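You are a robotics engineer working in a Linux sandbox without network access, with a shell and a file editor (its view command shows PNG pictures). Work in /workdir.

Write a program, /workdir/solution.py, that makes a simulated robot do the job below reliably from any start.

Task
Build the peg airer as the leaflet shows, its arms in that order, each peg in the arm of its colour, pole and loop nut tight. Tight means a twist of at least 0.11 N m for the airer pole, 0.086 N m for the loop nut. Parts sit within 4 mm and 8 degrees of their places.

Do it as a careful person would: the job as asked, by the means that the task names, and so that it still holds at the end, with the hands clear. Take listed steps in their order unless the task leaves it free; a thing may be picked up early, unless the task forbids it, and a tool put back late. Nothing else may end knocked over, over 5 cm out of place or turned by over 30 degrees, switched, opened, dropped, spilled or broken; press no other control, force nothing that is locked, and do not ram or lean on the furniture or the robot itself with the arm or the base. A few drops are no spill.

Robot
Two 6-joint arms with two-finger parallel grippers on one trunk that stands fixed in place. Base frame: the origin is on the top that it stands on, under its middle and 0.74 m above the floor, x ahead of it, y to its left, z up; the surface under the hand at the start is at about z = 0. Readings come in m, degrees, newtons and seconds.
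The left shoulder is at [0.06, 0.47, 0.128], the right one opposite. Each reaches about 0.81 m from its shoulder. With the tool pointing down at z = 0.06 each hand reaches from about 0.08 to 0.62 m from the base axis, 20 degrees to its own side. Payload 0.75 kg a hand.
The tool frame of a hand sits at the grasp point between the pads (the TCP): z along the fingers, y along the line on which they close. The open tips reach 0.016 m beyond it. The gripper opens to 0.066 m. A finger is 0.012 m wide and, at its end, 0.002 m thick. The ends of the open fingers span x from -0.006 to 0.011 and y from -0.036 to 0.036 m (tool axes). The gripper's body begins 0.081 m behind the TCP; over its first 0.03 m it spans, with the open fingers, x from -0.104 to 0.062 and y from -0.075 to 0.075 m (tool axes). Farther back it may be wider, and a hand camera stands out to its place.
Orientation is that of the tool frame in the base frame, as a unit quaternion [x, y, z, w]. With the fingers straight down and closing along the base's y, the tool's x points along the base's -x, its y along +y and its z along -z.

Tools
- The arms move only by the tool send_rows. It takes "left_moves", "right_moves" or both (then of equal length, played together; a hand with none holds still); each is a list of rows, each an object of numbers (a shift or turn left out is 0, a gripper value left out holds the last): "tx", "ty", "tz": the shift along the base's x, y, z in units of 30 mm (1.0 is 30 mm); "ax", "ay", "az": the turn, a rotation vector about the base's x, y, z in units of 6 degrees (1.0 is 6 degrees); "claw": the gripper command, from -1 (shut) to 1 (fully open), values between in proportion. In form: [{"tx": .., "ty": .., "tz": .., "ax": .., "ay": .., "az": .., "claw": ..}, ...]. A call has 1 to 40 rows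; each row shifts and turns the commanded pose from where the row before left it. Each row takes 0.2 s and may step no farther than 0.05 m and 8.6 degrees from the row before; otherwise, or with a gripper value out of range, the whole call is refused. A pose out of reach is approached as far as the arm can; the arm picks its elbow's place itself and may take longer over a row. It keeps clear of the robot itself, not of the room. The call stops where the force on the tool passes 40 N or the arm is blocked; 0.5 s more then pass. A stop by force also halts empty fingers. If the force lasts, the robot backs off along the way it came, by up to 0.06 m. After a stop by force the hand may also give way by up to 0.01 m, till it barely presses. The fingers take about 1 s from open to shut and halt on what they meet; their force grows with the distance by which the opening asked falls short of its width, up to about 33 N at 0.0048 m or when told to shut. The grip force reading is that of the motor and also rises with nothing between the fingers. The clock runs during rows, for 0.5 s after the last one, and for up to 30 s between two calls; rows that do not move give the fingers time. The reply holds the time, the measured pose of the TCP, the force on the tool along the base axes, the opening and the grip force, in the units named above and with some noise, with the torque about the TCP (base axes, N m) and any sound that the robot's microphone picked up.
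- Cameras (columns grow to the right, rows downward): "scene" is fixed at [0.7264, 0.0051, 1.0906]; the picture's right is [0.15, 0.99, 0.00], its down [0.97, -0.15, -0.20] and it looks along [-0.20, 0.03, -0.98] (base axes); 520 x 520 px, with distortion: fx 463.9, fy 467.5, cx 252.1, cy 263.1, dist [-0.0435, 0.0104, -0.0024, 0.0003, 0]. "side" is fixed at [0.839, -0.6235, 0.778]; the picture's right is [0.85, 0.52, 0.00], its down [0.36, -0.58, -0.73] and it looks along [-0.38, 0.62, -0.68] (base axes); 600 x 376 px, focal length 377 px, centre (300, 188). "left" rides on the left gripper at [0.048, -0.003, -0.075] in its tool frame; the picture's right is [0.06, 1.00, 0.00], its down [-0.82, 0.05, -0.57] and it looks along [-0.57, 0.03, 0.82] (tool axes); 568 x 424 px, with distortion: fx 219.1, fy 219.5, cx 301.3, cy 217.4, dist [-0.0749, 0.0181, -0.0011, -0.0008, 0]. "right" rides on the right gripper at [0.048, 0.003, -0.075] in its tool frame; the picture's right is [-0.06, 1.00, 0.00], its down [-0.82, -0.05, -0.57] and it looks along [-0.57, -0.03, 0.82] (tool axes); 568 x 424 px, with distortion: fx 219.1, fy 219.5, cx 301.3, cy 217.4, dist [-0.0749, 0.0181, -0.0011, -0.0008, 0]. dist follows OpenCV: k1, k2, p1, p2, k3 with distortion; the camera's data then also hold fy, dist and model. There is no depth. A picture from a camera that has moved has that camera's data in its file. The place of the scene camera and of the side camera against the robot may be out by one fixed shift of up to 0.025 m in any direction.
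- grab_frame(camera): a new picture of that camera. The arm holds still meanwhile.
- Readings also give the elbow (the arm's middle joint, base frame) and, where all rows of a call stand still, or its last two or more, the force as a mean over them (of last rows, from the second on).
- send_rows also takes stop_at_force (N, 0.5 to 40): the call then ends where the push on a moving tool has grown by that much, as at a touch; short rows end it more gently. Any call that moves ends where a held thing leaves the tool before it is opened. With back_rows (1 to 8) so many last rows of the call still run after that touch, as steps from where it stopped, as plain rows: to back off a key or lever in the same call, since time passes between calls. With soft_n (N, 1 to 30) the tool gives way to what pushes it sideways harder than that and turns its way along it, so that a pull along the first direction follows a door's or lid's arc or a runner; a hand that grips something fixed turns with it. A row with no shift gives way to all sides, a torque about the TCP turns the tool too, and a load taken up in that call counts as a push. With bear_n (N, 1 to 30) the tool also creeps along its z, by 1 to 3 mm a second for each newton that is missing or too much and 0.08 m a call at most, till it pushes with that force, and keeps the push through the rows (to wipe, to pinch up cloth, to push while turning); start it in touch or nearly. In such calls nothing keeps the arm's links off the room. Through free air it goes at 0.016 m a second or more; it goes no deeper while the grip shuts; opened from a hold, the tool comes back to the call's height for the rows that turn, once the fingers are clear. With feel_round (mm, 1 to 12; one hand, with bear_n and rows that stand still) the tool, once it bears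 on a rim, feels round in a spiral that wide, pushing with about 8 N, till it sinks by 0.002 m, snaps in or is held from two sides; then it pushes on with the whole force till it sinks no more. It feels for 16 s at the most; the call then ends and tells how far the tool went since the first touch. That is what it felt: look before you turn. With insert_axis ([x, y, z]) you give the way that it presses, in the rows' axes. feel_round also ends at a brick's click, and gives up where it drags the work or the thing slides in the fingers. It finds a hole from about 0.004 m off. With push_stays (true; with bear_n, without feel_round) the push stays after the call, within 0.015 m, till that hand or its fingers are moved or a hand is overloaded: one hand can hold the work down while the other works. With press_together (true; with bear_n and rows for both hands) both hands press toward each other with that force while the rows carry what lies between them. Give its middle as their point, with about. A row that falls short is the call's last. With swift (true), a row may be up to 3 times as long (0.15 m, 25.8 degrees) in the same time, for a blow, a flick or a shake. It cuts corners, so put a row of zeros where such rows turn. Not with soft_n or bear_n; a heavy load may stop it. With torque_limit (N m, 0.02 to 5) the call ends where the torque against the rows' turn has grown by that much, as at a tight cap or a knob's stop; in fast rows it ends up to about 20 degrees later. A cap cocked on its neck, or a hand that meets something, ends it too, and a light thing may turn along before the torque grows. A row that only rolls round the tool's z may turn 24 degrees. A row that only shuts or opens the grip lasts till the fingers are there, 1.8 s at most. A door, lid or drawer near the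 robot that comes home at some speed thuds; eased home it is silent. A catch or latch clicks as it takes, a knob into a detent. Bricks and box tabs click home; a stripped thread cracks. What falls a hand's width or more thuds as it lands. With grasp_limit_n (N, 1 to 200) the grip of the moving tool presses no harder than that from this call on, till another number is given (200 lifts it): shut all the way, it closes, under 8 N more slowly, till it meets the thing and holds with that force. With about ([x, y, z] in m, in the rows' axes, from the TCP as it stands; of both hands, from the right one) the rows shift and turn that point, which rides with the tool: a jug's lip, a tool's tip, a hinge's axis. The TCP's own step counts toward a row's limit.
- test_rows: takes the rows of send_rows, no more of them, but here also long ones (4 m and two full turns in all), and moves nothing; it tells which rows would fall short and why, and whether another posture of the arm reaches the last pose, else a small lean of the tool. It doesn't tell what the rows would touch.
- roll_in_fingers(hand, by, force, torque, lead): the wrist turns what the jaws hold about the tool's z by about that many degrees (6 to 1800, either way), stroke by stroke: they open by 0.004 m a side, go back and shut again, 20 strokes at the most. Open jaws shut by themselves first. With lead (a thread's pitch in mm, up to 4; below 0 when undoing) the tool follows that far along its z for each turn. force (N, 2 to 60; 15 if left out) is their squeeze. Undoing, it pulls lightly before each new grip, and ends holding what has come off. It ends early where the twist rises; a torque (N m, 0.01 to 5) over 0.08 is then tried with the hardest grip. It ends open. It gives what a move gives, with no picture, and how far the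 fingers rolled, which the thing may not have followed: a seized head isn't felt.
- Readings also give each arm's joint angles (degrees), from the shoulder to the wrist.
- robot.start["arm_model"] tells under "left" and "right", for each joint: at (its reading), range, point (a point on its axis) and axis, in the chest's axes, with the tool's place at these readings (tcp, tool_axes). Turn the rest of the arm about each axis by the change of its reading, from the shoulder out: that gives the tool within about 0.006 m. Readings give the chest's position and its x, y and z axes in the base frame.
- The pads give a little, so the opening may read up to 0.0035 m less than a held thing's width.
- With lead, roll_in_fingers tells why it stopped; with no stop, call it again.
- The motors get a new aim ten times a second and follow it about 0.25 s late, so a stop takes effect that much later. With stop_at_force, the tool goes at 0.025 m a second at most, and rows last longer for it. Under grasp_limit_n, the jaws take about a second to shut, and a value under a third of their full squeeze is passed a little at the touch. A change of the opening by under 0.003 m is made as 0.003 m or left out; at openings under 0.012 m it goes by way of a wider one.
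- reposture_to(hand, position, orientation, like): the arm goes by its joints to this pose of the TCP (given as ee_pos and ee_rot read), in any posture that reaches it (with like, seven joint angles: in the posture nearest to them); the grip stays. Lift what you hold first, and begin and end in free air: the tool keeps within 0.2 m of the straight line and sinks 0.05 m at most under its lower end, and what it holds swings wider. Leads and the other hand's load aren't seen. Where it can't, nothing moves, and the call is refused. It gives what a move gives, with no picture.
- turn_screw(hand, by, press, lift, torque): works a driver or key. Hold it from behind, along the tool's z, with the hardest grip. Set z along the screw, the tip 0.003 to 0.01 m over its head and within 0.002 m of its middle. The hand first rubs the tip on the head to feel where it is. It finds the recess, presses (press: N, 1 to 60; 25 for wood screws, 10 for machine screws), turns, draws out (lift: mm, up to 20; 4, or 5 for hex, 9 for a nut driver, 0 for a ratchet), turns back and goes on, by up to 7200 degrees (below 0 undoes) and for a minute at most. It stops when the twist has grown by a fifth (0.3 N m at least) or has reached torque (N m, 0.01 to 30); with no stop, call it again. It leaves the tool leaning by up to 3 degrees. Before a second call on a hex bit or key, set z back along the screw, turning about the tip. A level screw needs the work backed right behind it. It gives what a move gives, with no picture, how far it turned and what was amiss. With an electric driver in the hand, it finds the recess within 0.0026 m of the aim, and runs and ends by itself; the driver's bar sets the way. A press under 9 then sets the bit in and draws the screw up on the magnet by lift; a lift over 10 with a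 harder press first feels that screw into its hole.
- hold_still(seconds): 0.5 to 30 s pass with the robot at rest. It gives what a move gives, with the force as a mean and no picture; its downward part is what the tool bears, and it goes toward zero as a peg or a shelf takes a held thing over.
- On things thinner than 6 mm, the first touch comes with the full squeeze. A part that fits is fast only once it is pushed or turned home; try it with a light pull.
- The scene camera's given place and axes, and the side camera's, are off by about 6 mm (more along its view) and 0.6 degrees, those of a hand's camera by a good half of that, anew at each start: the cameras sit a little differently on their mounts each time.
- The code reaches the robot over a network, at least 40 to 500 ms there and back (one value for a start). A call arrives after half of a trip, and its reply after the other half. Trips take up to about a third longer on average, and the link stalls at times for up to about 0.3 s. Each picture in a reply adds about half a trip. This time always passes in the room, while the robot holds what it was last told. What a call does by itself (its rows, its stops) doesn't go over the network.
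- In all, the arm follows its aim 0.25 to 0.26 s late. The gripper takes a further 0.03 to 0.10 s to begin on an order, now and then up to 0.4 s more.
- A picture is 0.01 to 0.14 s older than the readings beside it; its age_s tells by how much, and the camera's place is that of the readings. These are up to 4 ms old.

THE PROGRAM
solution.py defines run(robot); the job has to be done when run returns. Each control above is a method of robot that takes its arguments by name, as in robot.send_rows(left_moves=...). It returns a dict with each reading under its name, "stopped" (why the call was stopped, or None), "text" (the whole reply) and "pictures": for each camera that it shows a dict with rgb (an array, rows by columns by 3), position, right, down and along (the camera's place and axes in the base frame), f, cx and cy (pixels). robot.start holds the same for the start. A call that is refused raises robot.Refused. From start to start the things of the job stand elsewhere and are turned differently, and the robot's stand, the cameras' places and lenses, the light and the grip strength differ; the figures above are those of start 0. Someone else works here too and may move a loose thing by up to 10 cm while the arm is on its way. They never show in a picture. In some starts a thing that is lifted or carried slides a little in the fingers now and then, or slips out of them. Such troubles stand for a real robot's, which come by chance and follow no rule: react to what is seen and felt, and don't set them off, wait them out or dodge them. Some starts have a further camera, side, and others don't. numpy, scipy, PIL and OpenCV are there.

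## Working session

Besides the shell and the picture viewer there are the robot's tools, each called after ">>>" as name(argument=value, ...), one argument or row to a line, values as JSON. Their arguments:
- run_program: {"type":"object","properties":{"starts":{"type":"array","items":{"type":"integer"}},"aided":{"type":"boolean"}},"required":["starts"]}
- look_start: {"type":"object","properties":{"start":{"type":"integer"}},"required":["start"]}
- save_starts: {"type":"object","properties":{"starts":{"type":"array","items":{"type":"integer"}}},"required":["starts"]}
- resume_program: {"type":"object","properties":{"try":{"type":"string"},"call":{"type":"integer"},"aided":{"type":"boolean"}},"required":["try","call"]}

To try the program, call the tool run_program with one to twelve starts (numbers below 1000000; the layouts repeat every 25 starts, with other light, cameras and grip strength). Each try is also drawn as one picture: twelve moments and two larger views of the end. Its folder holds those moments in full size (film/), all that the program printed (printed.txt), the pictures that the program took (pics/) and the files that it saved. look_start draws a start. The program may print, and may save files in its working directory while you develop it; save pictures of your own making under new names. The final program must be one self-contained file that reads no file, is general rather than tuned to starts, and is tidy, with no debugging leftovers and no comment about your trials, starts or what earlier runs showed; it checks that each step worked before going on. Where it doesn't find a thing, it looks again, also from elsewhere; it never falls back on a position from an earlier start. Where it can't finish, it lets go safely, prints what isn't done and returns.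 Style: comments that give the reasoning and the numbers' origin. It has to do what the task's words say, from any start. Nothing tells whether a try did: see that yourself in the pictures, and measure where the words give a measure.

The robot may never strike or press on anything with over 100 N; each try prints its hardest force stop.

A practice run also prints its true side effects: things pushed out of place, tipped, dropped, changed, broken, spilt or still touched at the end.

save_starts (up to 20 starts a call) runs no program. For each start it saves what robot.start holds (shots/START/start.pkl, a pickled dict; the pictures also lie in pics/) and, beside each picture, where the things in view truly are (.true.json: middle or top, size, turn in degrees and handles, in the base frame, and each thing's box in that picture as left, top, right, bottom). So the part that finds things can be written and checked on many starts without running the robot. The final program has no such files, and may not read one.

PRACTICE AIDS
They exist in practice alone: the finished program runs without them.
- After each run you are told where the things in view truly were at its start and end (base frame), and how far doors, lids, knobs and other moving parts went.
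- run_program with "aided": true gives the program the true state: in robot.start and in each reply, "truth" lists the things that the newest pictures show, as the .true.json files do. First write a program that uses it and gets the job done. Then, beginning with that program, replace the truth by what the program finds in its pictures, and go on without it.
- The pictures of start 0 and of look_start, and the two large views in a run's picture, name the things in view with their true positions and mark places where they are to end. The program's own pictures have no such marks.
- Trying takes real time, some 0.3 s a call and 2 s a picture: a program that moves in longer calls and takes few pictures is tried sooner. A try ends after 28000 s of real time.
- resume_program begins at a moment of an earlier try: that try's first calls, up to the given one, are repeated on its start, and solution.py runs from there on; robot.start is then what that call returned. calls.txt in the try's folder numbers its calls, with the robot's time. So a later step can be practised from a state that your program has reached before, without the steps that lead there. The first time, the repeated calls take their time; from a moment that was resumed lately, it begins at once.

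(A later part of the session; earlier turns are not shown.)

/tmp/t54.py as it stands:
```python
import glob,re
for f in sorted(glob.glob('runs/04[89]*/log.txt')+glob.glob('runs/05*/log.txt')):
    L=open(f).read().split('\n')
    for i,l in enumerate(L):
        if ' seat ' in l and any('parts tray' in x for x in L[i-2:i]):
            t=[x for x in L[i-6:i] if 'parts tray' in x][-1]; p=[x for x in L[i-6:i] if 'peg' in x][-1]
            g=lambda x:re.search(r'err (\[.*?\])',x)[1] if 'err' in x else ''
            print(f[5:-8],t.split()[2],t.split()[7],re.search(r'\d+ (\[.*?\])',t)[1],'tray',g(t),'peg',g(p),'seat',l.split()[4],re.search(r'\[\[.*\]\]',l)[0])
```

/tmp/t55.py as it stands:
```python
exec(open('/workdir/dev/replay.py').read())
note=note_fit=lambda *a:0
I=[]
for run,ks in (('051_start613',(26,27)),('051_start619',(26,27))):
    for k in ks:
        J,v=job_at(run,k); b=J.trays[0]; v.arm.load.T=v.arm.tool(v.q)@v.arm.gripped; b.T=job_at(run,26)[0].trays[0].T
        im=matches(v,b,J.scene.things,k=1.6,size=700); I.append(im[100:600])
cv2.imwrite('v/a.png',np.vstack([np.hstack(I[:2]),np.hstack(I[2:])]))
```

```bash
cd /workdir && cat src/f_plan.py
```

```text
# ---------------------------------------------------------------- planning

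def skin(low, high):
    """Points at most 18 mm apart on the faces of a box that is given in mm."""
    P = np.array(list(itertools.product(*[np.linspace(a, b, (b - a) // 18 + 2) for a, b in zip(low, high)])))
    return P[((P == low) | (P == high)).any(1)] * MM


# The hand, for keeping clear of things: its two slides, the camera and the motor, after the robot's description.
HOUSING = np.concatenate([skin((-35, 24, -110), (30, 75, -62)), skin((-35, -75, -110), (30, -24, -62)),
                          skin((30, -25, -112), (62, 25, -72)), skin((-112, -28, -140), (30, 28, -81))])
FINGER = np.r_[np.linspace([(8, 0, 16), (8, 2.5, 16), (-1, 0, 16), (-1, 2.5, 16)],
                           [(20, 0, -37), (20, 22, -37), (-28, 0, -54), (-28, 22, -54)], 10).reshape(-1, 3) * MM,
               KNUCKLE]
# The middle of the pads in the tool's frame: the ends of the fingers lie 3 mm off its axis and 16 mm beyond the TCP.
PAD = np.array([3, 0, 9]) * MM

# The ways to hold each part: where the pads go on it, its width there, the hand's turns and leans to choose from (see
# pointing), how far to rise to get clear, a cost for using it to set the part in (infinite: only for moving it about),
# and by how much the pads stay short of that point.
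Grip = collections.namedtuple('Grip', 'pose width turns leans rise drawback short', defaults=[0, 0])
ALL_ROUND = range(0, 360, 12)
CROSSWISE = [*range(-144, -47, 8), *range(48, 145, 8)]
FALLEN_BAR = {(x, roll): Grip(frame(np.array([x, 0, 25]) * MM, rx(roll)), width * MM, (0, 180), range(-48, 49, 8),
                              0.05, np.inf, 2 * MM)
              for x in (28, 48, 100) for roll, width in ((90, 14), (-90, 14), (180, 12))}
GRIPS = {
    # The foot is wider than the jaws, so it is dragged by its stud.
    'foot': [Grip(frame(Z * 30.7 * MM), 8 * MM, (*range(66, 115, 12), *range(246, 295, 12)), range(-32, 33, 8), 0.05)],
    'pole': [Grip(frame(Z * 79 * MM), 22 * MM, ALL_ROUND, range(-120, 121, 10), 0.095)],
    'hub': [Grip(frame(Z * 33 * MM), 22 * MM, ALL_ROUND, range(-40, 41, 5), 0.05)],
    # A bar is held near its tongue, which a slip then moves least; one that has fallen over, from its side or back.
    'arm': [Grip(frame(np.array([13, 0, 25]) * MM), 12 * MM, (0, 180), range(-42, 43, 4), 0.04),
            Grip(frame(np.array([44, 0, 25]) * MM), 12 * MM, (0, 180), range(-42, 43, 4), 0.04, 4),
            *FALLEN_BAR.values()],
    'disc': [Grip(frame(Z * 10 * MM), 52 * MM, ALL_ROUND, range(-40, 41, 5), 0.05)],
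    # The fingers pass on either side of the nut's loop, or come from the side when it lies flat.
    'nut': [Grip(frame(Z * 11 * MM), 26 * MM, (0, 180), range(-120, 121, 5), 0.07),
            Grip(frame(Z * 11 * MM), 26 * MM, (-30, -15, 15, 30, 150, 165, 195, 210), range(-40, 41, 5), 0.07, 3),
            Grip(frame(Z * 7 * MM), 26 * MM, (90, 270), CROSSWISE, 0.07)],
    # A peg goes by its head; one that lies awkwardly, by its clip or with the fingertips.
    'peg': [Grip(frame(Z * 70 * MM), 26 * MM, ALL_ROUND, range(-144, 145, 8), 0.08),
            Grip(frame(Z * 75 * MM), 26 * MM, ALL_ROUND, range(-48, 49, 8), 0.08, 1),
            Grip(frame(Z * 38 * MM), 12.5 * MM, ALL_ROUND, CROSSWISE, 0.05, np.inf),
            Grip(frame(Z * 70 * MM), 26 * MM, ALL_ROUND, CROSSWISE, 0.04, np.inf, 5 * MM)],
}
# A fallen bar is righted between the hands. One lifts it near the tongue, leaning away from the ring, and the other
# takes it from underneath near the ring, which leaves its top free. Each grip comes with a cost by turn and lean.
LIFTS = [(FALLEN_BAR[x, roll], np.where(np.outer([1, -1], FALLEN_BAR[x, roll].leans) >= least, x / 20, np.inf))
         for x, roll, least in ((28, 90, 0), (28, -90, 0), (28, 180, 24), (48, 90, 8), (48, -90, 8), (48, 180, 32))]
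RELAYS = [(FALLEN_BAR[100, 180], 0)]
# The poses in which a part can be let go on the table, to take it another way.
STOPS = {'pole': [frame(), frame(Z * 11 * MM, ry(90))], 'hub': [frame()], 'disc': [frame()],
         'nut': [frame(), frame(Z * 14 * MM, rx(100))], 'peg': [frame(Z * 7 * MM, ry(85)), frame()],
         'arm': [frame(Z * MM, ry(7.5)), frame(Z * 32 * MM, rx(180)),
                 *[frame(Z * 6 * MM, ry(-4) @ rx(roll)) for roll in (90, -90)]]}
HEAD, HEAD_WIDTH = 76 * MM * Z, 26 * MM     # the top of a peg
# The turn after which a part fits again; round parts are tried every 12 degrees.
PERIOD = {'foot': 360, 'pole': 12, 'hub': 72, 'arm': 360, 'disc': 12, 'nut': 12, 'peg': 12}
# The hand's lean at which its camera sees both the part and the place it goes to, and the leeway on that.
LIKED_LEAN = {'pole': (0, 10), 'hub': (5, 25), 'arm': (-18, 20), 'disc': (5, 25), 'nut': (0, 20), 'peg': (25, 45)}


def grasp(grip, turn, lean):
    """The tool's frame in the frame of the part."""
    return grip.pose @ frame(R=pointing(turn, lean)) @ frame(-PAD - grip.short * Z)


class Way(collections.namedtuple('Way', 'cost turn lean spare slanted grip')):
    """A way to take a part: indices into the grip's turns and leans, the gap beside each finger, and whether the hand
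    comes along its fingers rather than from above.
    """

    def tool(self, body):
        return body.T @ grasp(self.grip, self.grip.turns[self.turn], self.grip.leans[self.lean])

    def retreat(self, body):
        return self.grip.rise * (-self.tool(body)[:3, 2] if self.slanted else Z)


def cheapest(ways, then):
    """The least cost, with its way, of taking a part and then doing what costs then[turn, lean]."""
    return min([(way.cost + then[way.turn, way.lean], way) for way in ways], default=(np.inf, None))


def approach(arm, T, retreat, lenient=False):
    """Postures along a straight retreat from the tool frame T, or None where the arm cannot follow it."""
    path = []
    for share in (0, 0.2, 0.55, 1):
        q = arm.joints(shifted(T, retreat * share), 0.604 if lenient else 0.598)
        if q is None or (path and max(abs(q - path[-1])) > 30):
            return None
        # Leave room for corrections: off the joints' ends, a folded elbow and a straight wrist.
        if q[2] > 141 or not 15 - 5 * lenient < q[4] < 118 + 3 * lenient or max(abs(q[[3, 5]])) > 160 + 8 * lenient:
            return None
        path.append(q)
    return path


def spheres(arm, path, width):
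    """The centres of spheres that cover the arm in each posture of the path, and their radii."""
    hand = np.concatenate(fingers(FINGER, min(width, OPEN)) + [HOUSING])
    P = []
    for q in path:
        T, (_, (shoulder, _, elbow, wrist, _, _), axes) = arm.tool(q), arm.chain(q)
        crook, wide = shoulder + rz(q[0]) @ ry(q[1]) @ (UPPER_ARM * Z), 18 * MM * axes[2]
        bends = [shoulder, crook + wide, elbow + wide, elbow - wide, crook - wide, shoulder,
                 elbow, wrist, apply(T, -0.14 * Z)]
        links = np.delete(np.linspace(bends[:-1], bends[1:], 8), [2, 5], 1).reshape(-1, 3)
        P.append(np.r_[apply(T, hand), links])
    return np.array(P), np.repeat([0, 5 * MM, 40 * MM], [2 * len(FINGER), len(HOUSING), len(links)])


class Limb:
    """An arm as an obstacle for the other one."""

    def __init__(self, arm, path, spare=0.02):
        P, radius = spheres(arm, path, OPEN)
        self.T, self.points, self.radius = frame(), P.reshape(-1, 3), np.tile(radius, len(P)) + spare
        self.tree = KDTree(self.points)

    def distance(self, P):
        distance, nearest = self.tree.query(P)
        return distance - self.radius[nearest]


class Scene:
    """What is on the table, and how to move among it. Lenient plans accept closer shaves, as a last resort."""

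    def __init__(self):
        self.things = []
        self.shunned = []       # tool frames at which something went wrong; a new try keeps off them
        self.rack = None        # the parts tray, with its rack for five pegs
        self.table = None       # the area that is surely table top: the hull of all that stands on it
        self.canopy = None      # the room that the airer needs

    def gaps(self, P, radius, skip=None):
        """The least gap of each set of spheres to the table and to each thing, up to 40 mm."""
        gaps = [(P[..., 2] - radius).min(-1)]
        for thing in self.things:
            if thing is not skip:
                corners, margin = apply(thing.T, thing.points), 0.04 + radius[:, None]
                near = np.all((P > corners.min(0) - margin) & (P < corners.max(0) + margin), -1)
                distance = np.ones(near.shape)
                distance[near] = thing.distance(P[near])
                gaps.append((distance - radius).min(-1))
        return np.minimum(np.stack(gaps, -1), 0.04)

    def arm_gaps(self, arm, path, width):
        return self.gaps(*spheres(arm, path, width), arm.load)

    def body_gaps(self, body, poses):
        return self.gaps(np.array([apply(T, body.points) for T in poses]), np.zeros(len(body.points)), body)

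    def route(self, arm, goal):
        """A path by the joints to the goal, which lifts the shoulder on the way as far as it takes to pass clear."""
        t = np.linspace(0, 1, 41)[:, None]
        best = 0, None
        for lift, fold in itertools.product((0, 4, 8, 13, 20, 30, 40), (0, 0.8)):
            path = arm.q + (goal - arm.q) * (t - 0.9 * np.sin(2 * np.pi * t) / (2 * np.pi))
            path += np.sin(np.pi * t) * [0, -lift, np.clip(135 - path[20, 2], 0, fold * lift), 0, 0, 0]
            gaps = self.arm_gaps(arm, path, arm.width)
            if arm.load:
                gaps = np.minimum(gaps, self.body_gaps(arm.load, [arm.tool(q) @ arm.held for q in path]))
            # Ask for 25 mm of air, but near either end only for what the hand has there.
            needed = np.clip(np.minimum(gaps[0] + 0.08 * t, gaps[-1] + 0.08 * (1 - t)), MM, 0.025)
            room = np.min(1 + (gaps - needed)[2:-2] / np.maximum(needed[2:-2], 5 * MM))
            best = max(best, (room, path), key=first)
            if room > 0.85:
                break
        if best[1] is None:
            note('  route', arm.q, goal, gaps.min(0) / MM, gaps.argmin(0))
            raise Trouble(f'the {arm.name} arm has no clear way')
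        return best[1]

    def costs(self, arm, tools, retreats, width, lenient=False):
        """How awkward each tool frame is to come to and leave; infinite where it cannot be done."""
        tips = np.concatenate(fingers(FINGER[:4], width))
        paths = [approach(arm, T, retreat, lenient) if T[2, 2] < 0.1 and apply(T, tips)[:, 2].min() > -MM else None
                 for T, retreat in zip(tools, retreats)]
        reached = [k for k, path in enumerate(paths) if path]
        costs = np.full(len(paths), np.inf)
        if reached:
            q = np.array([paths[k] for k in reached])
            gaps = self.arm_gaps(arm, q.reshape(-1, 6), width).reshape(len(q), 4, -1).min(1)
            # Rolls near their ends, a stretched elbow and a straight wrist make the hand less exact.
            strain = (q[..., 3] / 200) ** 2 + (q[..., 5] / 250) ** 4
            strain += ((np.maximum([52, 40] - q[..., [2, 4]], 0) / [15, 30]) ** 2).sum(-1)
            crowding = 3 * np.exp(-gaps / (6 * MM)).sum(1)
            costs[reached] = np.where(gaps.min(1) > (-4 * MM if lenient else MM), strain.max(1) + crowding, np.inf)
            for k, T in itertools.product(reached, self.shunned):
                distance, angle = apart(tools[k], T)
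                costs[k] += 3 * (distance < 0.1) * max(1 - angle / 25, 0)
        return costs

    @contextlib.contextmanager
    def imagining(self, absent=(), present=()):
        """The scene without some of its things and with some others."""
        real = self.things
        self.things = [thing for thing in real if thing not in absent] + list(present)
        try:
            yield
        finally:
            self.things = real

    def grasps(self, arm, grip, pose, spare, slanted=False, lenient=False):
        """The cost of each grasp, by turn and lean, on a body in that pose."""
        tools = [pose @ grasp(grip, turn, lean) for turn in grip.turns for lean in grip.leans]
        retreats = [grip.rise * (-T[:3, 2] if slanted else Z) for T in tools]
        costs = self.costs(arm, tools, retreats, grip.width + 2 * spare, lenient)
        # Nothing but the body may come between the fingertips as they shut.
        shut, reached = np.concatenate(fingers(FINGER[:12], grip.width + 4 * MM)), np.flatnonzero(costs < np.inf)
        if len(reached):
            gaps = self.gaps(np.array([apply(tools[k], shut) for k in reached]), np.zeros(len(shut)))
            costs[reached[gaps.min(1) < -MM]] = np.inf
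        return costs.reshape(-1, len(grip.leans))

    def lifts(self, body, retreat):
        """Whether the body comes free along the retreat; what it stands or hangs in only lets it go straight up."""
        gaps = self.body_gaps(body, [shifted(body.T, retreat * share) for share in np.linspace(0, 1, 26)])
        return np.all((gaps[0] < -2 * MM) & (body.T[2, 2] > 0.98 and norm(retreat[:2]) == 0) | (gaps[5:] > -MM))

    def picks(self, arm, body, grip, lenient=False):
        """Each way to take the body up from where it is."""
        ways = []
        for spare, slanted in [(8 * MM, False), (4 * MM, False), (5 * MM, True)]:
            if not ways if slanted else self.lifts(body, grip.rise * Z):
                costs = self.grasps(arm, grip, body.T, spare, slanted, lenient) + (spare < 8 * MM)
                for i, j in np.argwhere(costs < np.inf):
                    way = Way(costs[i, j], i, j, spare, slanted, grip)
                    if not slanted or self.lifts(body, way.retreat(body)):
                        ways.append(way)
        return ways

    def puts(self, arm, body, grip, pose, rise):
        """The cost, by the grasp's turn and lean, of letting go in that pose or in one that looks alike."""
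        period = PERIOD[body.kind]
        turns = grip.turns if period == 360 else ALL_ROUND
        with self.imagining([body]):
            costs = self.grasps(arm, grip._replace(turns=turns, rise=rise), shifted(pose, 6 * MM * Z), 4 * MM)
        return np.array([costs[abs(wrap(np.array(turns) - turn, period)) <= 6].min(0) for turn in grip.turns])

    def holes(self):
        """The poses of pegs that hang in the rack, whose holes are 43 mm apart."""
        return [self.rack.T @ frame(np.array([-103, 43 * k, 9.5]) * MM) for k in range(-2, 3)]

    def free_holes(self, peg):
        """Those in which the peg would touch nothing but the rack."""
        return [T for T in self.holes() if np.sum(self.body_gaps(peg, [T]) < 4 * MM) == 1]

    def free_places(self, body, arms, rest):
        """Poses in which the body can rest on the table or a tray, the roomiest places first."""
        def distance(P):
            return np.min([thing.distance(P) for thing in self.things if thing is not body], 0)

        corners = apply(rest, body.points)
        rest = shifted(rest, -(corners.min(0) + corners.max(0)) / 2 * [1, 1, 0])
        radius = min(np.ptp(corners, axis=0)[:2].max() / 2 + 0.012, 0.05)
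        patch = np.concatenate([circle(24) * r for r in np.linspace(0, radius, 6)])
        P = np.array(list(itertools.product(np.arange(0.28, 0.7, 0.02), np.arange(-0.6, 0.6, 0.02), (0, 4 * MM))))
        # A place has level ground under it, nothing on it, and is well outside the airer.
        on_table = self.table.find_simplex((P[:, None] + patch)[..., :2]).min(1) >= 0
        borne = (P[:, 2] == 0) | (distance(P[:, None] + patch - MM * Z).max(1) < 0)
        empty = distance(P[:, None] + np.r_[patch + MM * Z, patch + 0.015 * Z]).min(1) > 0
        P = P[on_table & borne & empty & (norm(P - self.canopy.T[:3, 3]) > 0.22)]
        headroom = distance(P[:, None] + np.outer(np.arange(0.09, 0.3, 0.04), Z)).min(1)
        P, worth = P[headroom > 0.03], headroom[headroom > 0.03]
        # A hand can lean most freely about 0.45 m from its shoulder.
        for arm in arms:
            worth -= 2 * (norm((P - arm.shoulder)[:, :2]) - 0.45) ** 2
        for _ in range(8):
            if len(P):
                best = P[worth.argmax()]
                poses = [frame(best, rz(turn)) @ rest for turn in range(0, 360, 30)]
                shadows = [apply(T, body.points) * [1, 1, 0] + (best[2] + 2 * MM) * Z for T in poses]
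                yield [T for T, S in zip(poses, shadows)
                       if distance(S).min() > MM and self.table.find_simplex(S[:, :2]).min() >= 0]
                P, worth = P[norm(P - best) > 0.06], worth[norm(P - best) > 0.06]

    def mounts(self, arm, body, goal, rise):
        """For each grip that will do for setting the body in, the cost by the grasp's turn and lean."""
        def poor_view(leans):
            liked, within = LIKED_LEAN[body.kind]
            # At a lean of about -33 degrees the camera looks straight down a peg, whose head then hides the ring.
            return ((leans - liked) / within) ** 2 + 6 * (body.kind == 'peg') * (abs(leans + 33) < 20)

        return [(grip, self.puts(arm, body, grip, goal, rise) + poor_view(np.array(grip.leans)) + grip.drawback)
                for grip in GRIPS[body.kind] if grip.drawback < np.inf]

    def wanted(self, arm, body, goal, rise):
        """The grips, with their costs, that a loose part has to be taken by."""
        return LIFTS if body.kind == 'arm' and body.T[2, 2] < 0.8 else self.mounts(arm, body, goal, rise)

    def plan(self, arms, body, goal, rise, lenient=False):
        """How to take the body so that the first arm can set it in at goal: (arm, way, where to put it down first)."""
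        mounts = self.wanted(arms[0], body, goal, rise)
        cost, way = min((cheapest(self.picks(arms[0], body, grip, lenient), then) for grip, then in mounts), key=first)
        if cost < np.inf:
            note('  direct', body, cost, way.grip.leans[way.lean], way[3:5], way.grip.drawback, lenient)
            return arms[0], way, None
        return self.detour(arms, body, mounts, rise, lenient)

    def retake(self, arm, body, mounts):
        """The least cost of taking an imagined body for one of the mounts."""
        with self.imagining(present=[body]):
            return min(np.min(self.grasps(arm, grip, body.T, 8 * MM) + then) for grip, then in mounts)

    def detour(self, arms, body, mounts, rise, lenient=False):
        """How to move the body to where the first arm can take it for one of the mounts: (arm, way, pose), or None.

        Pegs go into the rack if they can. The search ends at a good enough cost, and grows less choosy as it goes on.
        """
        # A peg that stands on its tip topples at a touch, so it is given a wide berth.
        standing = [peg for peg in self.things if peg.kind == 'peg' and peg.T[2, 3] < 3 * MM and peg.T[2, 2] > 0.9]
        berths = [Body('berth', None, peg.T) for peg in standing if peg is not body and not lenient]
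        rests = STOPS[body.kind][:1 if body.kind == 'peg' else None]
        if body.kind == 'arm':
            # Close over the table the hand has no room to roll a bar onto another face.
            rests = [max(rests, key=lambda rest: rest[2, :3] @ body.T[2, :3])]
        for arm, grip in itertools.product(arms, GRIPS[body.kind]):
            ways = self.picks(arm, body, grip, lenient)
            if not ways:
                continue
            best, enough = (np.inf, None, None), 10
            with self.imagining([body], [self.canopy, *berths]):
                holes = self.free_holes(body) if grip is GRIPS['peg'][0] else []
                places = [self.free_places(body, {arm, arms[0]}, rest) for rest in rests]
                for stops in itertools.chain([holes], *places):
                    for stop in stops:
                        cost, way = cheapest(ways, self.mounts(arm, body, stop, rise)[0][1] if stops is holes else
                                             self.puts(arm, body, grip, stop, 0.04))
                        if cost < best[0]:
                            cost += self.retake(arms[0], Body(body.kind, body.colour, stop), mounts)
                            best = min(best, (cost, way, stop), key=first)
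                    if best[0] < enough:
                        break
                    enough += 0.5
            if best[0] < np.inf:
                note('  via', body, best[2][:3, 3] / MM, best[2][2, 2], best[0], grip.leans[best[1].lean], grip.width, grip.short, lenient)
                return arm, *best[1:]

    def meeting(self, giver, mounts):
        """The giver's tool frame and the other hand's way, for passing a load over so that it suits one of the mounts.

        The hands meet midway between the arms, a bar's length above the pole.
        """
        body, best = giver.load, (np.inf, None, None)
        for turn, pitch, roll in itertools.product(range(0, 360, 30), range(-75, 76, 30), range(0, 360, 30)):
            pose = frame([0.42, 0, 0.32], rz(turn) @ ry(pitch) @ rx(roll)) @ frame(-body.points.mean(0))
            T = pose @ inv(giver.held)
            retreat = -giver.grip.rise * T[:3, 2]
            cost = self.costs(giver, [T], [retreat], OPEN)[0]
            if cost < best[0]:
                offered = Body(body.kind, body.colour, pose), Limb(giver, approach(giver, T, retreat), 0.012)
                with self.imagining([body], offered):
                    for grip, then in mounts:
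                        costs = cost + self.grasps(giver.other, grip, pose, 10 * MM, True) + then
                        way = Way(costs.min(), *np.unravel_index(costs.argmin(), costs.shape), 10 * MM, True, grip)
                        best = min(best, (way.cost, T, way), key=first)
        if best[0] == np.inf:
            raise Trouble(f'the {body} cannot be handed over')
        note('  meet', giver.name, best[0], giver.joints(best[1]), best[2].grip.leans[best[2].lean], best[2].grip.pose[0, 3] / MM)
        return best[1:]

    def presses(self, arms, pegs, homes):
        """The cost, and each arm's tool frame and retreat, for holding two pegs by their heads at the same time."""
        total, chosen, limbs = 0, [], []
        ways = np.array(list(itertools.product(range(0, 360, 15), range(5, 66, 10))))
        for arm, peg, home in zip(arms, pegs, homes):
            tools = [frame(apply(home, HEAD), pointing(*way)) @ frame(-PAD) for way in ways]
            retreats = [0.055 * unit(Z - 2 * T[:3, 2]) for T in tools]
            with self.imagining([peg], limbs):
                costs = self.costs(arm, tools, retreats, 38 * MM) + ((ways[:, 1] - 25) / 25) ** 2
            if costs.min() == np.inf:
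                return np.inf, None
            total += costs.min()
            chosen.append((tools[costs.argmin()], retreats[costs.argmin()]))
            limbs.append(Limb(arm, approach(arm, *chosen[-1])))
        return total, chosen

    def work_spot(self, arms, leaflet, trays):
        """Where to build: the left hand must reach straight down onto the nut, which it can within 0.53 m of its
        shoulder.

        The spot is as near to the right arm as that allows, with the foot off the trays and the pegs' tips off the
        leaflet.
        """
        P = np.array(list(itertools.product(np.arange(0.3, 0.55, 3 * MM), np.arange(-0.1, 0.25, 3 * MM), [0])))
        rim = P[:, None] + circle(48) * 0.068 + 3 * MM * Z
        tips = P[:, None] + circle(48) * 0.155 + 0.083 * Z
        P = P[np.min([apply(inv(leaflet.T), tips)[..., 2]] + [tray.distance(rim) for tray in trays], (0, 2)) > 4 * MM]
        left, right = [norm((P - arm.shoulder)[:, :2]) for arm in arms]
        return P[np.argmin(right + 5 * np.maximum(left - 0.53, 0))]
```

```bash
cd /workdir && python3 /tmp/t54.py; python3 /tmp/t55.py
```

```text
048_start2 p27 0.52 [ 1.4 0.9 0.1 0. -0.1 0.3] tray [0.7, -0.1, 0.2] peg [0.1, -0.4, 0.8] seat 9 [[-0.3, 0.3, -9.9, 0.0]]
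048_start2 p31 0.55 [ 1. -1.9 0.1 -0. -0. -0. ] tray [1.7, -0.0, 0.3] peg [-0.1, -0.1, 0.8] seat 8 [[-0.0, -0.4, -10.0, 0.0]]
048_start503 p27 0.59 [ 2.8 1. 0.1 -0. -0. -0.6] tray [1.4, -1.2, 0.2] peg [-1.7, -0.1, 0.6] seat 13 [[0.1, -0.0, -12.9, 0.0]]
048_start503 p31 0.57 [ 3.9 -1.9 0. 0. -0. 0.7] tray [1.7, -0.0, 0.3] peg [0.3, 0.9, 1.1] seat 8 [[-0.1, -0.3, -11.9, 0.0]]
048_start511 p27 0.52 [ 2.6 -1. 0. -0. -0. 0.1] tray [1.8, -1.9, 0.1] peg [0.8, -0.8, 0.3] seat 8 [[0.4, -0.3, -10.8, 0.0]]
048_start523 p27 0.56 [ 2.9 0.2 0.1 0. -0.1 0.1] tray [2.4, -0.8, 0.2] peg [0.3, 0.6, 0.8] seat 15 [[-0.6, 0.0, -9.7, 0.0]]
048_start551 p27 0.5 [ 2.2 0.6 0. -0. -0. 0.6] tray [1.3, 0.5, 0.1] peg [-0.3, -0.2, -0.4] seat 9 [[-0.0, 0.2, -8.0, 0.0]]
048_start551 p31 0.65 [ 0.6 -4.4 0.1 -0. -0.1 -0.3] tray [0.5, -1.5, 0.3] peg [0.4, -0.1, 0.6] seat 10 [[-0.4, -0.1, -12.6, 0.0]]
048_start551 p35 0.43 [ 0.4 1.7 0.1 0. -0. -0.1] tray [-1.2, 0.0, 0.4] peg [-0.6, -0.9, -0.5] seat 9 [[-0.2, 0.2, -10.6, 0.0]]
048_start9 p27 0.53 [ 2.7 -0.3 -0. 0. -0. 0.1] tray [1.9, -1.2, 0.1] peg [0.2, 0.1, 0.2] seat 8 [[-0.2, 0.0, -10.5, 0.0]]
049_start109 p27 0.52 [ 2.5 0.8 0. -0. -0. -0.2] tray [1.5, -0.5, 0.1] peg [0.6, 0.5, 0.2] seat 8 [[0.7, -0.4, -8.4, 0.0]]
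049_start117 p27 0.57 [ 1.5 0. 0. 0. -0. 0.5] tray [0.5, -0.1, 0.1] peg [-0.5, 0.0, 1.0] seat 17 [[0.2, 0.3, -11.2, 0.0]]
049_start117 p31 0.57 [ 0.8 -1.3 0. -0. -0. 0.3] tray [1.5, 1.2, 0.1] peg [-0.8, -1.0, 1.0] seat 9 [[0.7, -0.2, -11.0, 0.0]]
050_start600 p27 0.65 [ 0.4 1.2 0.1 -0. -0.1 -0.2] tray [0.7, 0.5, 0.2] peg [0.2, -0.2, 1.2] seat 8 [[-0.3, 0.1, -9.6, 0.0]]
050_start600 p99 0.49 [-3.1 -0.6 0. 0. -0. -0.1] tray [-0.3, -1.2, 0.3] peg [-14.7, -13.5, -11.1] seat 9 [[-0.2, 0.1, -11.2, 0.0]]
050_start600 p142 0.42 [-0.68 0.43 -0.02 -0. -0. 0.04] tray [-0.6, 1.4, 1.0] peg [1.7, 7.5, 0.6] seat 9 [[-0.5, -0.1, -9.0, 0.0]]
050_start601 p27 0.46 [ 1.3 0.6 0.1 0. -0. -0.1] tray [0.9, -0.5, 0.1] peg [1.1, 0.1, 0.0] seat 9 [[-0.2, 0.1, -11.6, 0.0]]
050_start601 p31 0.72 [-1.2 -4.8 0.1 -0. -0. 0.3] tray [0.1, -1.7, 0.3] peg [0.2, 0.6, 1.1] seat 8 [[0.8, -0.2, -10.6, 0.0]]
050_start601 p35 0.54 [ 0.4 1.8 0.1 0. -0. 0.2] tray [-1.4, 0.4, 0.4] peg [-0.8, 0.2, 0.1] seat 8 [[-0.2, 0.2, -9.9, 0.0]]
050_start602 p27 0.59 [ 1.9 0.5 0.1 -0. -0.1 0.5] tray [0.1, 0.3, 0.2] peg [-1.5, 0.3, -0.1] seat 9 [[1.0, -0.1, -12.0, 0.0]]
050_start602 p31 0.42 [-0.5 1.6 -0. 0. -0. -0.3] tray [-1.2, -0.6, 0.2] peg [-0.7, 0.2, 0.5] seat 10 [[0.2, -0.4, -12.6, 0.0]]
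050_start603 p27 0.51 [ 1.7 1.6 0.1 -0. -0. -0.2] tray [0.9, 0.4, 0.2] peg [0.1, 0.3, 0.5] seat 8 [[-0.3, -0.0, -9.6, 0.0]]
050_start603 p31 0.55 [ 2.4 -0.3 0. 0. -0. 0.2] tray [2.1, 1.5, 0.2] peg [0.2, 0.1, 0.9] seat 17 [[-0.4, 0.4, -9.1, 0.0]]
050_start604 p27 0.33 [ 1.2 0.5 0. -0. -0. 0. ] tray [-0.4, -1.4, 0.0] peg [-0.7, -0.2, 0.2] seat 9 [[0.0, 0.1, -9.3, 0.0]]
050_start605 p27 0.57 [ 2.7 1.6 0.1 -0.1 -0. -0.8] tray [0.7, -0.2, 0.2] peg [2.1, 0.7, -1.0] seat 10 [[0.6, -0.1, -12.5, 0.0]]
050_start605 p31 0.47 [ 2.7 -3.6 0.1 -0. -0. 1. ] tray [0.4, -0.1, 0.4] peg [-0.4, 0.7, -0.1] seat 9 [[0.5, -0.2, -10.9, 0.0]]
050_start606 p27 0.8 [ 2.9 -0.2 0.1 -0. -0.1 -0.1] tray [1.7, -1.8, 0.2] peg [1.2, -1.1, 0.9] seat 7 [[0.2, -0.1, -8.0, 0.0]]
050_start606 p33 0.56 [ 3.2 1.3 0.1 -0. -0.1 -0.4] tray [1.8, -0.2, 0.4] peg [1.3, -0.2, -0.0] seat 9 [[-0.4, 0.1, -9.6, 0.0]]
050_start609 p27 0.7 [ 3.8 -0.5 0. -0. -0. -0.1] tray [2.8, -1.5, 0.1] peg [0.9, -0.2, -0.0] seat 12 [[-0.2, -0.4, -11.8, 0.0]]
050_start611 p27 0.61 [ 2. 0.7 0.1 -0. -0. 0.2] tray [1.7, -0.1, 0.2] peg [-0.9, -0.7, 0.0] seat 10 [[0.9, -0.1, -12.2, 0.0]]
051_start612 p27 0.59 [ 0.82 -0.3 0.04 0.01 -0.03 0.29] tray [0.5, -0.8, 0.1] peg [-0.5, -0.3, 0.2] seat 10 [[0.1, -0.3, -12.4, 0.0]]
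051_start613 p27 0.5 [ 2.6 0.7 0.1 -0.1 -0. -0.5] tray [1.5, -0.5, 0.2] peg [0.2, 0.1, 1.1] seat 15 [[0.7, -0.6, -10.6, 0.0]]
051_start615 p27 0.72 [ 0.83 0.72 0.04 -0.02 -0.04 0.19] tray [0.3, -0.4, 0.1] peg [-0.5, -0.3, 1.1] seat 10 [[0.3, -0.3, -11.3, 0.0]]
051_start617 p27 0.54 [ 2.1 -0.8 0.1 0.1 -0. 0.4] tray [0.8, -0.2, 0.2] peg [-0.1, -0.4, 0.1] seat 8 [[0.3, -0.1, -9.5, 0.0]]
051_start617 p92 0.29 [-4.7 -2.3 -0. 0. 0. -0.1] tray [15.8, 29.8, 0.2] peg [7.4, 25.2, -26.0] seat 13 [[0.0, -0.2, -19.5, 0.0]]
051_start619 p27 0.53 [ 3.2 1. 0.1 -0. -0. -0.9] tray [1.1, 0.0, 0.2] peg [-0.4, 0.2, 0.9] seat 23 [[-0.6, 0.1, -7.5, 0.0]]
051_start619 p31 0.49 [ 3.9 1.8 -0. 0. -0. -0.1] tray [-0.9, 0.7, 0.2] peg [-0.5, -0.3, 0.2] seat 8 [[-0.3, 0.1, -9.0, 0.0]]
051_start619 p37 0.73 [ 2.3 2.5 0. -0. 0. 0.2] tray [-2.3, 1.6, 0.2] peg [-1.5, 0.1, 0.7] seat 9 [[-0.3, -0.1, -12.9, 0.0]]
051_start621 p27 0.5 [ 1.9 1.3 0.1 -0.1 -0. -0.5] tray [-0.0, -0.3, 0.2] peg [-0.0, -0.0, 1.0] seat 8 [[-0.5, -0.0, -8.3, 0.0]]
051_start621 p31 0.47 [ 3.9 -1.5 0.1 0. -0.1 0.8] tray [1.3, 1.7, 0.4] peg [-0.6, -1.0, 0.4] seat 8 [[-0.2, -0.0, -9.1, 0.0]]
051_start622 p27 0.42 [ 2.5 1.4 0.1 -0.1 -0. -0.8] tray [-0.3, 0.2, 0.3] peg [1.0, 0.2, 0.8] seat 9 [[0.1, 0.2, -10.5, 0.0]]
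051_start623 p27 0.52 [ 1.1 0. 0. 0. -0. 0.2] tray [1.7, -0.4, 0.1] peg [-0.2, 0.7, 0.6] seat 10 [[0.0, -0.0, -11.8, 0.0]]
```

View /workdir/v/a.png

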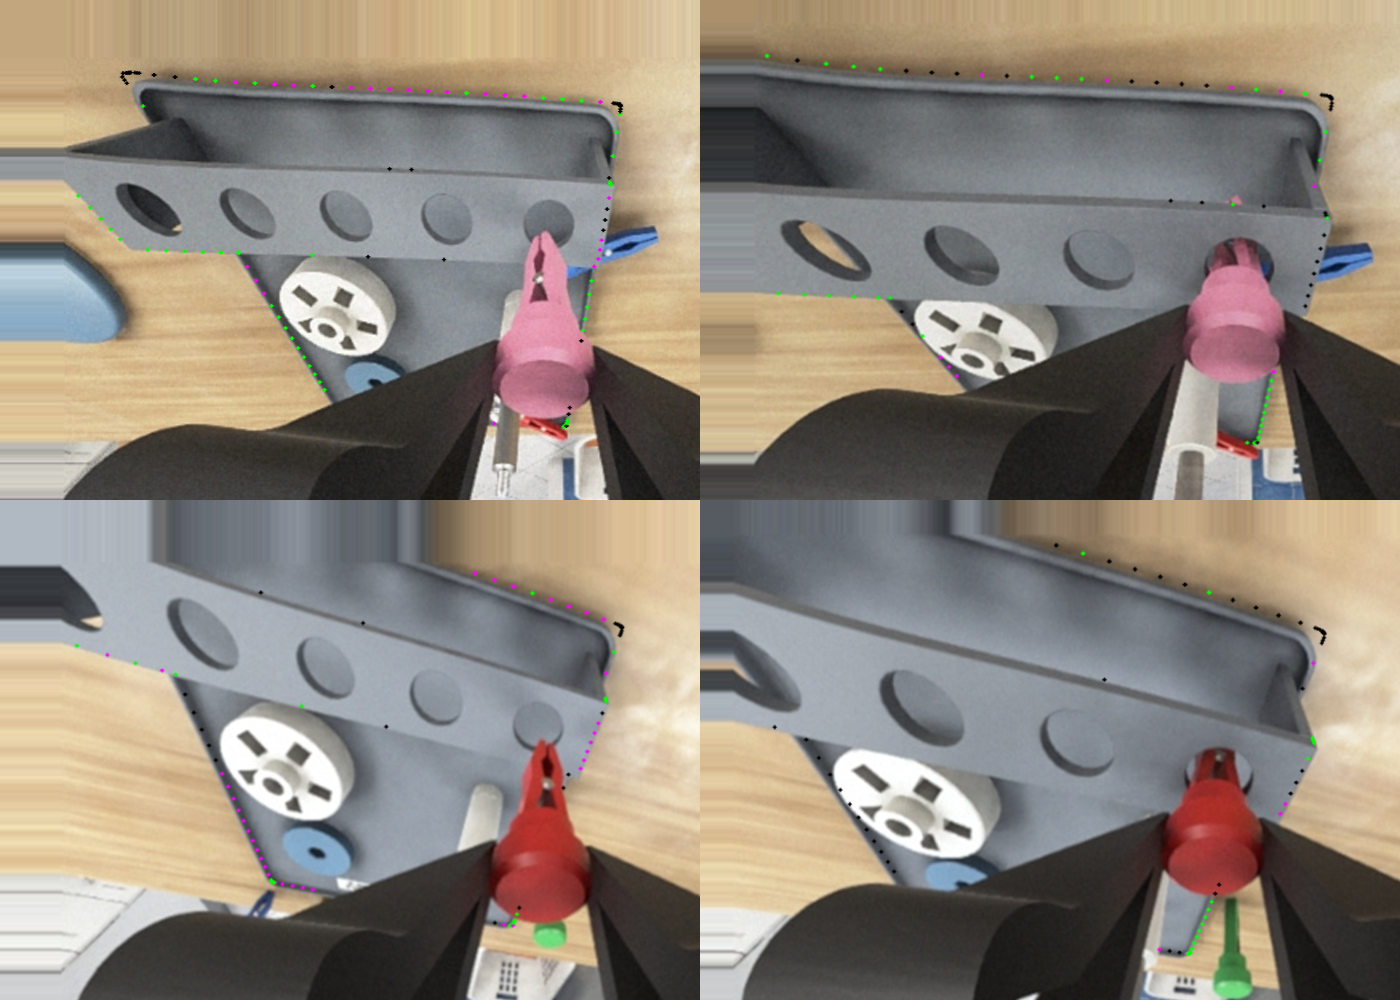

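```bash
cd /workdir && cat src/b_view.py | sed -n 1,118p; cat dev/ed.py; cat dev/off.py | head -30
```

```text
# ---------------------------------------------------------------- pictures

# Corners of one finger in mm, as its hand's camera shows it: tool x, distance from the pad's face, tool z.
BLADE = np.array([(8, 0.5, 16.5), (8, 3, 16.5), (-1, 0.5, 16), (-1, 3, 16), (20, 7, -37), (20, 22, -37),
                  (-28, 7, -54), (-28, 22, -54), (-25, 8, -70), (20, 8, -70)]) * MM
KNUCKLE = np.array([(x, y, z) for x, z in ((12, -33), (20, -37), (23, -44), (22, -70), (0, -70)) for y in (8, 33)]) * MM


def fingers(corners, width):
    """Points of one finger, placed on both at that opening."""
    return [(corners + Y * width / 2) * [1, side, 1] for side in (1, -1)]


def burnt(rgb):
    """How far each pixel is burnt out by too much light, from 0 to 1."""
    return np.clip((np.float32(np.minimum(rgb[..., 0], rgb[..., 2])) - 235) / 20, 0, 1)


class View:
    """A hand camera's picture, with its lens, its true pose T and the mask, clear, of what the fingers don't hide."""

    def __init__(self, arm, picture):
        self.arm, self.rgb, self.width = arm, np.ascontiguousarray(picture['rgb']), arm.width
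        self.focal = np.array([picture['f'], picture.get('fy', picture['f'])])
        self.centre = np.array([picture['cx'], picture['cy']])
        self.lens = np.array(picture.get('dist', np.zeros(5)), float)
        u, _, v = np.linalg.svd(np.c_[picture['right'], picture['down'], picture['along']])
        given = frame(picture['position'], u @ v)
        before = arm.nominal(arm.q)
        if arm.mount is None:
            arm.mount = inv(before) @ given
        # The arm creeps on after a move; the camera's place in the picture's data tells how far.
        crept = untwist(inv(before) @ given @ inv(arm.mount))
        self.q = arm.q + arm.joint_step(before[:3, :3] @ crept[:3], before[:3, :3] @ crept[3:])
        self.place()
        # White balance by the fingers, which are in every picture and of a slightly warm dark grey.
        dark = self.rgb[(self.clear == 0) & (self.rgb.max(2) < 110) & (self.rgb.max(2) > 20)].mean(0)
        self.gain = np.float32((dark.mean() * np.array([1.04, 1, 0.98]) / dark) ** 0.85)
        self.smooth = cv2.GaussianBlur(self.rgb, (0, 0), 0.6)

    def balanced(self, rgb):
        """Colours after white balance; what is burnt out has lost its cast, and stays white."""
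        return rgb * (self.gain + (1 - self.gain) * burnt(rgb)[..., None])

    def colours(self, uv):
        return self.balanced(sample(self.smooth, uv))

    def shows(self, uv):
        return sample(self.clear, uv) > 0

    def place(self):
        """Works out the pose and the mask from the arm's present calibration."""
        self.T = self.arm.camera(self.q)
        hidden = np.zeros(self.rgb.shape[:2], np.uint8)
        for corners in fingers(BLADE, self.width) + fingers(KNUCKLE, self.width):
            C = apply(inv(self.T) @ self.arm.tool(self.q), corners)
            C = C[cv2.convexHull(np.float32(C[:, :2] / C[:, 2:]), returnPoints=False).ravel()]
            outline = np.linspace(C, np.roll(C, -1, 0), 8, axis=1).reshape(-1, 3)
            cv2.fillPoly(hidden, [np.int32(self.pixels(outline))], 1)
        hidden[0] = hidden[-8:] = hidden[:, 0] = hidden[:, -1] = 1
        self.clear = 1 - cv2.dilate(hidden, np.ones((7, 7)))

    def pixels(self, C):
        """Where points in the camera's frame show; the distortion is capped outside the picture, lest it fold back."""
        x, y = np.moveaxis(C[..., :2] / np.maximum(C[..., 2:], MM), -1, 0)
        k1, k2, p1, p2, k3 = self.lens
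        r = np.minimum(x * x + y * y, 5)
        g = 1 + r * (k1 + r * (k2 + r * k3)) + np.clip(2 * (p1 * y + p2 * x), -0.1, 0.1)
        return np.stack([x * g + p2 * r, y * g + p1 * r], -1) * self.focal + self.centre

    def project(self, P):
        return self.pixels(apply(inv(self.T), P))

    def rays(self, uv):
        K = np.array([[self.focal[0], 0, self.centre[0]], [0, self.focal[1], self.centre[1]], [0, 0, 1]])
        flat = cv2.undistortPointsIter(np.reshape(uv, (-1, 1, 2)).astype(float), K, self.lens, None, None, (1, 20, 0))
        return unit(np.c_[flat[:, 0], np.ones(len(flat))])


def sample(image, uv):
    """The image's values at any array of pixel positions; zero outside it."""
    shape = uv.shape[:-1] + image.shape[2:]
    if not uv.size:
        return np.zeros(shape)
    grid = np.float32(np.clip(uv, -9, 9999)).reshape(len(uv), -1, 2)
    return cv2.remap(image, grid, None, cv2.INTER_LINEAR).reshape(shape)


COLOURS = ('red', 'yellow', 'green', 'blue', 'pink')
# The plastics as they look after white balance: hue (the direction of red - green, green - blue), how strictly it is
# held to, and the saturations between which a pixel comes to count. Red is strict, to keep it from wood and from pink.
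HUES = {'red': (0, 4, 0.04, 0.16), 'yellow': (87, 1.2, 0.045, 0.12), 'green': (140, 1.5, 0.02, 0.09),
        'blue': (237, 1.5, 0.085, 0.15), 'pink': (-38, 0.7, 0.002, 0.03), 'slate': (228, 1.2, 0.018, 0.055)}


def likeness(colour, rgb, graded=False):
    """How much each pixel looks like that colour; graded, it doesn't level off at 1, which suits finding edges."""
    r, g, b = np.moveaxis(rgb + 6, -1, 0)
    u, v = (r - g) / (r + g + b), (g - b) / (r + g + b)
    if colour == 'white':
        return np.maximum(1 + 1.5 * np.log(np.minimum(r, b) / 255) - 4 * np.hypot(u, v) + 0.3 * burnt(rgb), -1)
    if colour == 'grey':
        like = 1.4 - np.hypot(u + 0.012, v + 0.02) / 0.06
        return like if graded else np.clip(like, 0, 1)
    hue, strict, none, full = HUES[colour]
    c, s = float(np.cos(hue * DEG)), float(np.sin(hue * DEG))
    tint = c * u + s * v - strict * abs(c * v - s * u)
    bright = (r + g + b) / 500
    if graded:
        like = np.maximum(tint, 0) / full * bright
    else:
        like = np.clip((tint - none) / (full - none), 0, 1)
    # Pink is so pale that noise in shadows and the fringes of red would pass for it, and a lit face burns out to white.
    if colour == 'pink':
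        return np.maximum(like * np.minimum(bright, 1) ** 2 * (1 - likeness('red', rgb)), graded * burnt(rgb + 6))
    return like * (1 - likeness('blue', rgb)) if colour == 'slate' and not graded else like
def sub(f,a,b,n=1):
    f='/workdir/'+f; s=open(f).read(); assert s.count(a)>=1,(f,a); open(f,'w').write(s.replace(a,b) if n==0 else s.replace(a,b,n))
def cut(f,a,b,new):
    f='/workdir/'+f; s=open(f).read(); i=s.index(a); j=s.index(b,i) if b else len(s); open(f,'w').write(s[:i]+new+s[j:])
A,B,C,D,E,F,G=['src/'+n+'.py' for n in ('a_core','b_view','c_calib','d_shapes','e_find','f_plan','g_job')]
import textwrap,re
def _at(f,start,k=0):
    L=open('/workdir/'+f).read().split('\n'); I=[i for i,l in enumerate(L) if l.strip().startswith(start)]
    assert I,(f,start); i=I[k]; return L,i,' '*(len(L[i])-len(L[i].lstrip()))
def com(f,start,text,k=0):
    L,i,p=_at(f,start,k); L[i:i]=sum([textwrap.wrap(t,120,initial_indent=p+'# ',subsequent_indent=p+'# ') for t in text.split('\n')],[]); open('/workdir/'+f,'w').write('\n'.join(L))
def doc(f,start,text,k=0):
    L,i,p=_at(f,start,k); p+='    '
    if L[i+1].strip().startswith('"""'):
        j=i+1
        while not (L[j].rstrip().endswith('"""') and (j>i+1 or len(L[j].strip())>3)): j+=1
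        del L[i+1:j+1]
        if not L[i+1]: del L[i+1]
    W=[]
    for t in ('"""'+text).split('\n'): W+=textwrap.wrap(t,120,initial_indent=p,subsequent_indent=p)+['']
    W=[W[0]+'"""'] if len(W)==2 else W[:-1]+[p+'"""']
    L[i+1:i+1]=W+['']*start.startswith('class'); open('/workdir/'+f,'w').write('\n'.join(L))
import os; os.environ['OMP_NUM_THREADS']=os.environ['OPENBLAS_NUM_THREADS']='1'
import sys,glob,time,json,itertools; sys.path.insert(0,'/workdir/dev'); os.chdir('/workdir')
for _f in sorted(glob.glob('src/*.py'))+['dev/aid.py']: exec(compile(open(_f).read(),_f,'exec'))
from mont import mont
import tr
SC=np.r_[[MM]*3,[DEG]*8,[MM]*3,[DEG]*3]
def survey_runs(): return sorted([d[5:-8] for d in glob.glob('runs/02[7-9]_*/log.pkl')],key=lambda d:int(d.split('start')[1]))
def load(run):
    S,L=pickle.load(open(f'runs/{run}/log.pkl','rb')); A={n:Arm(None,n,S) for n in ('left','right')}; V=[]; T={t['name']:t for t in S['truth']}
    rd=lambda f:cv2.imread(f)[:,:,::-1]
    for n in A: View(A[n],dict(S['pictures'][n],rgb=rd(f'runs/{run}/pics/000_{n}.png')))
    F=[f for f in sorted(glob.glob(f'runs/{run}/pics/*.png')) if '000_' not in f.split('/')[-1]]
    for f,(n,r,g) in zip(F,L):
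        A[n].read(r); v=View(A[n],dict(g['pictures'][n],rgb=rd(f))); v.truth={t['name']:t for t in g['truth']}; T.update(v.truth); V.append(v)
    return list(A.values()),V,T
def cached(run,redo=False):
    A,V,T=load(run); f=f'cache/{run}.pkl'
    if redo or not os.path.exists(f):
        P=calibrate(A,V); pickle.dump(([a.cal for a in A],P),open(f,'wb'))
    C,P=pickle.load(open(f,'rb'))
    for a,c in zip(A,C): a.cal=c
    for v in V: v.place()
    return A,V,T,P
def pmap(f,X):
    import multiprocessing as mp; cv2.setNumThreads(0)
    with mp.get_context('fork').Pool(2) as p: return p.map(f,X,1)
def bodies_from(T):
    B={}
    for n,t in T.items():
        F=frame(t['centre'][:2]+[t['foot_top_z'][0]],rz(t['yaw'])); k=n.split()[-1]; c=n.split()[0]
```

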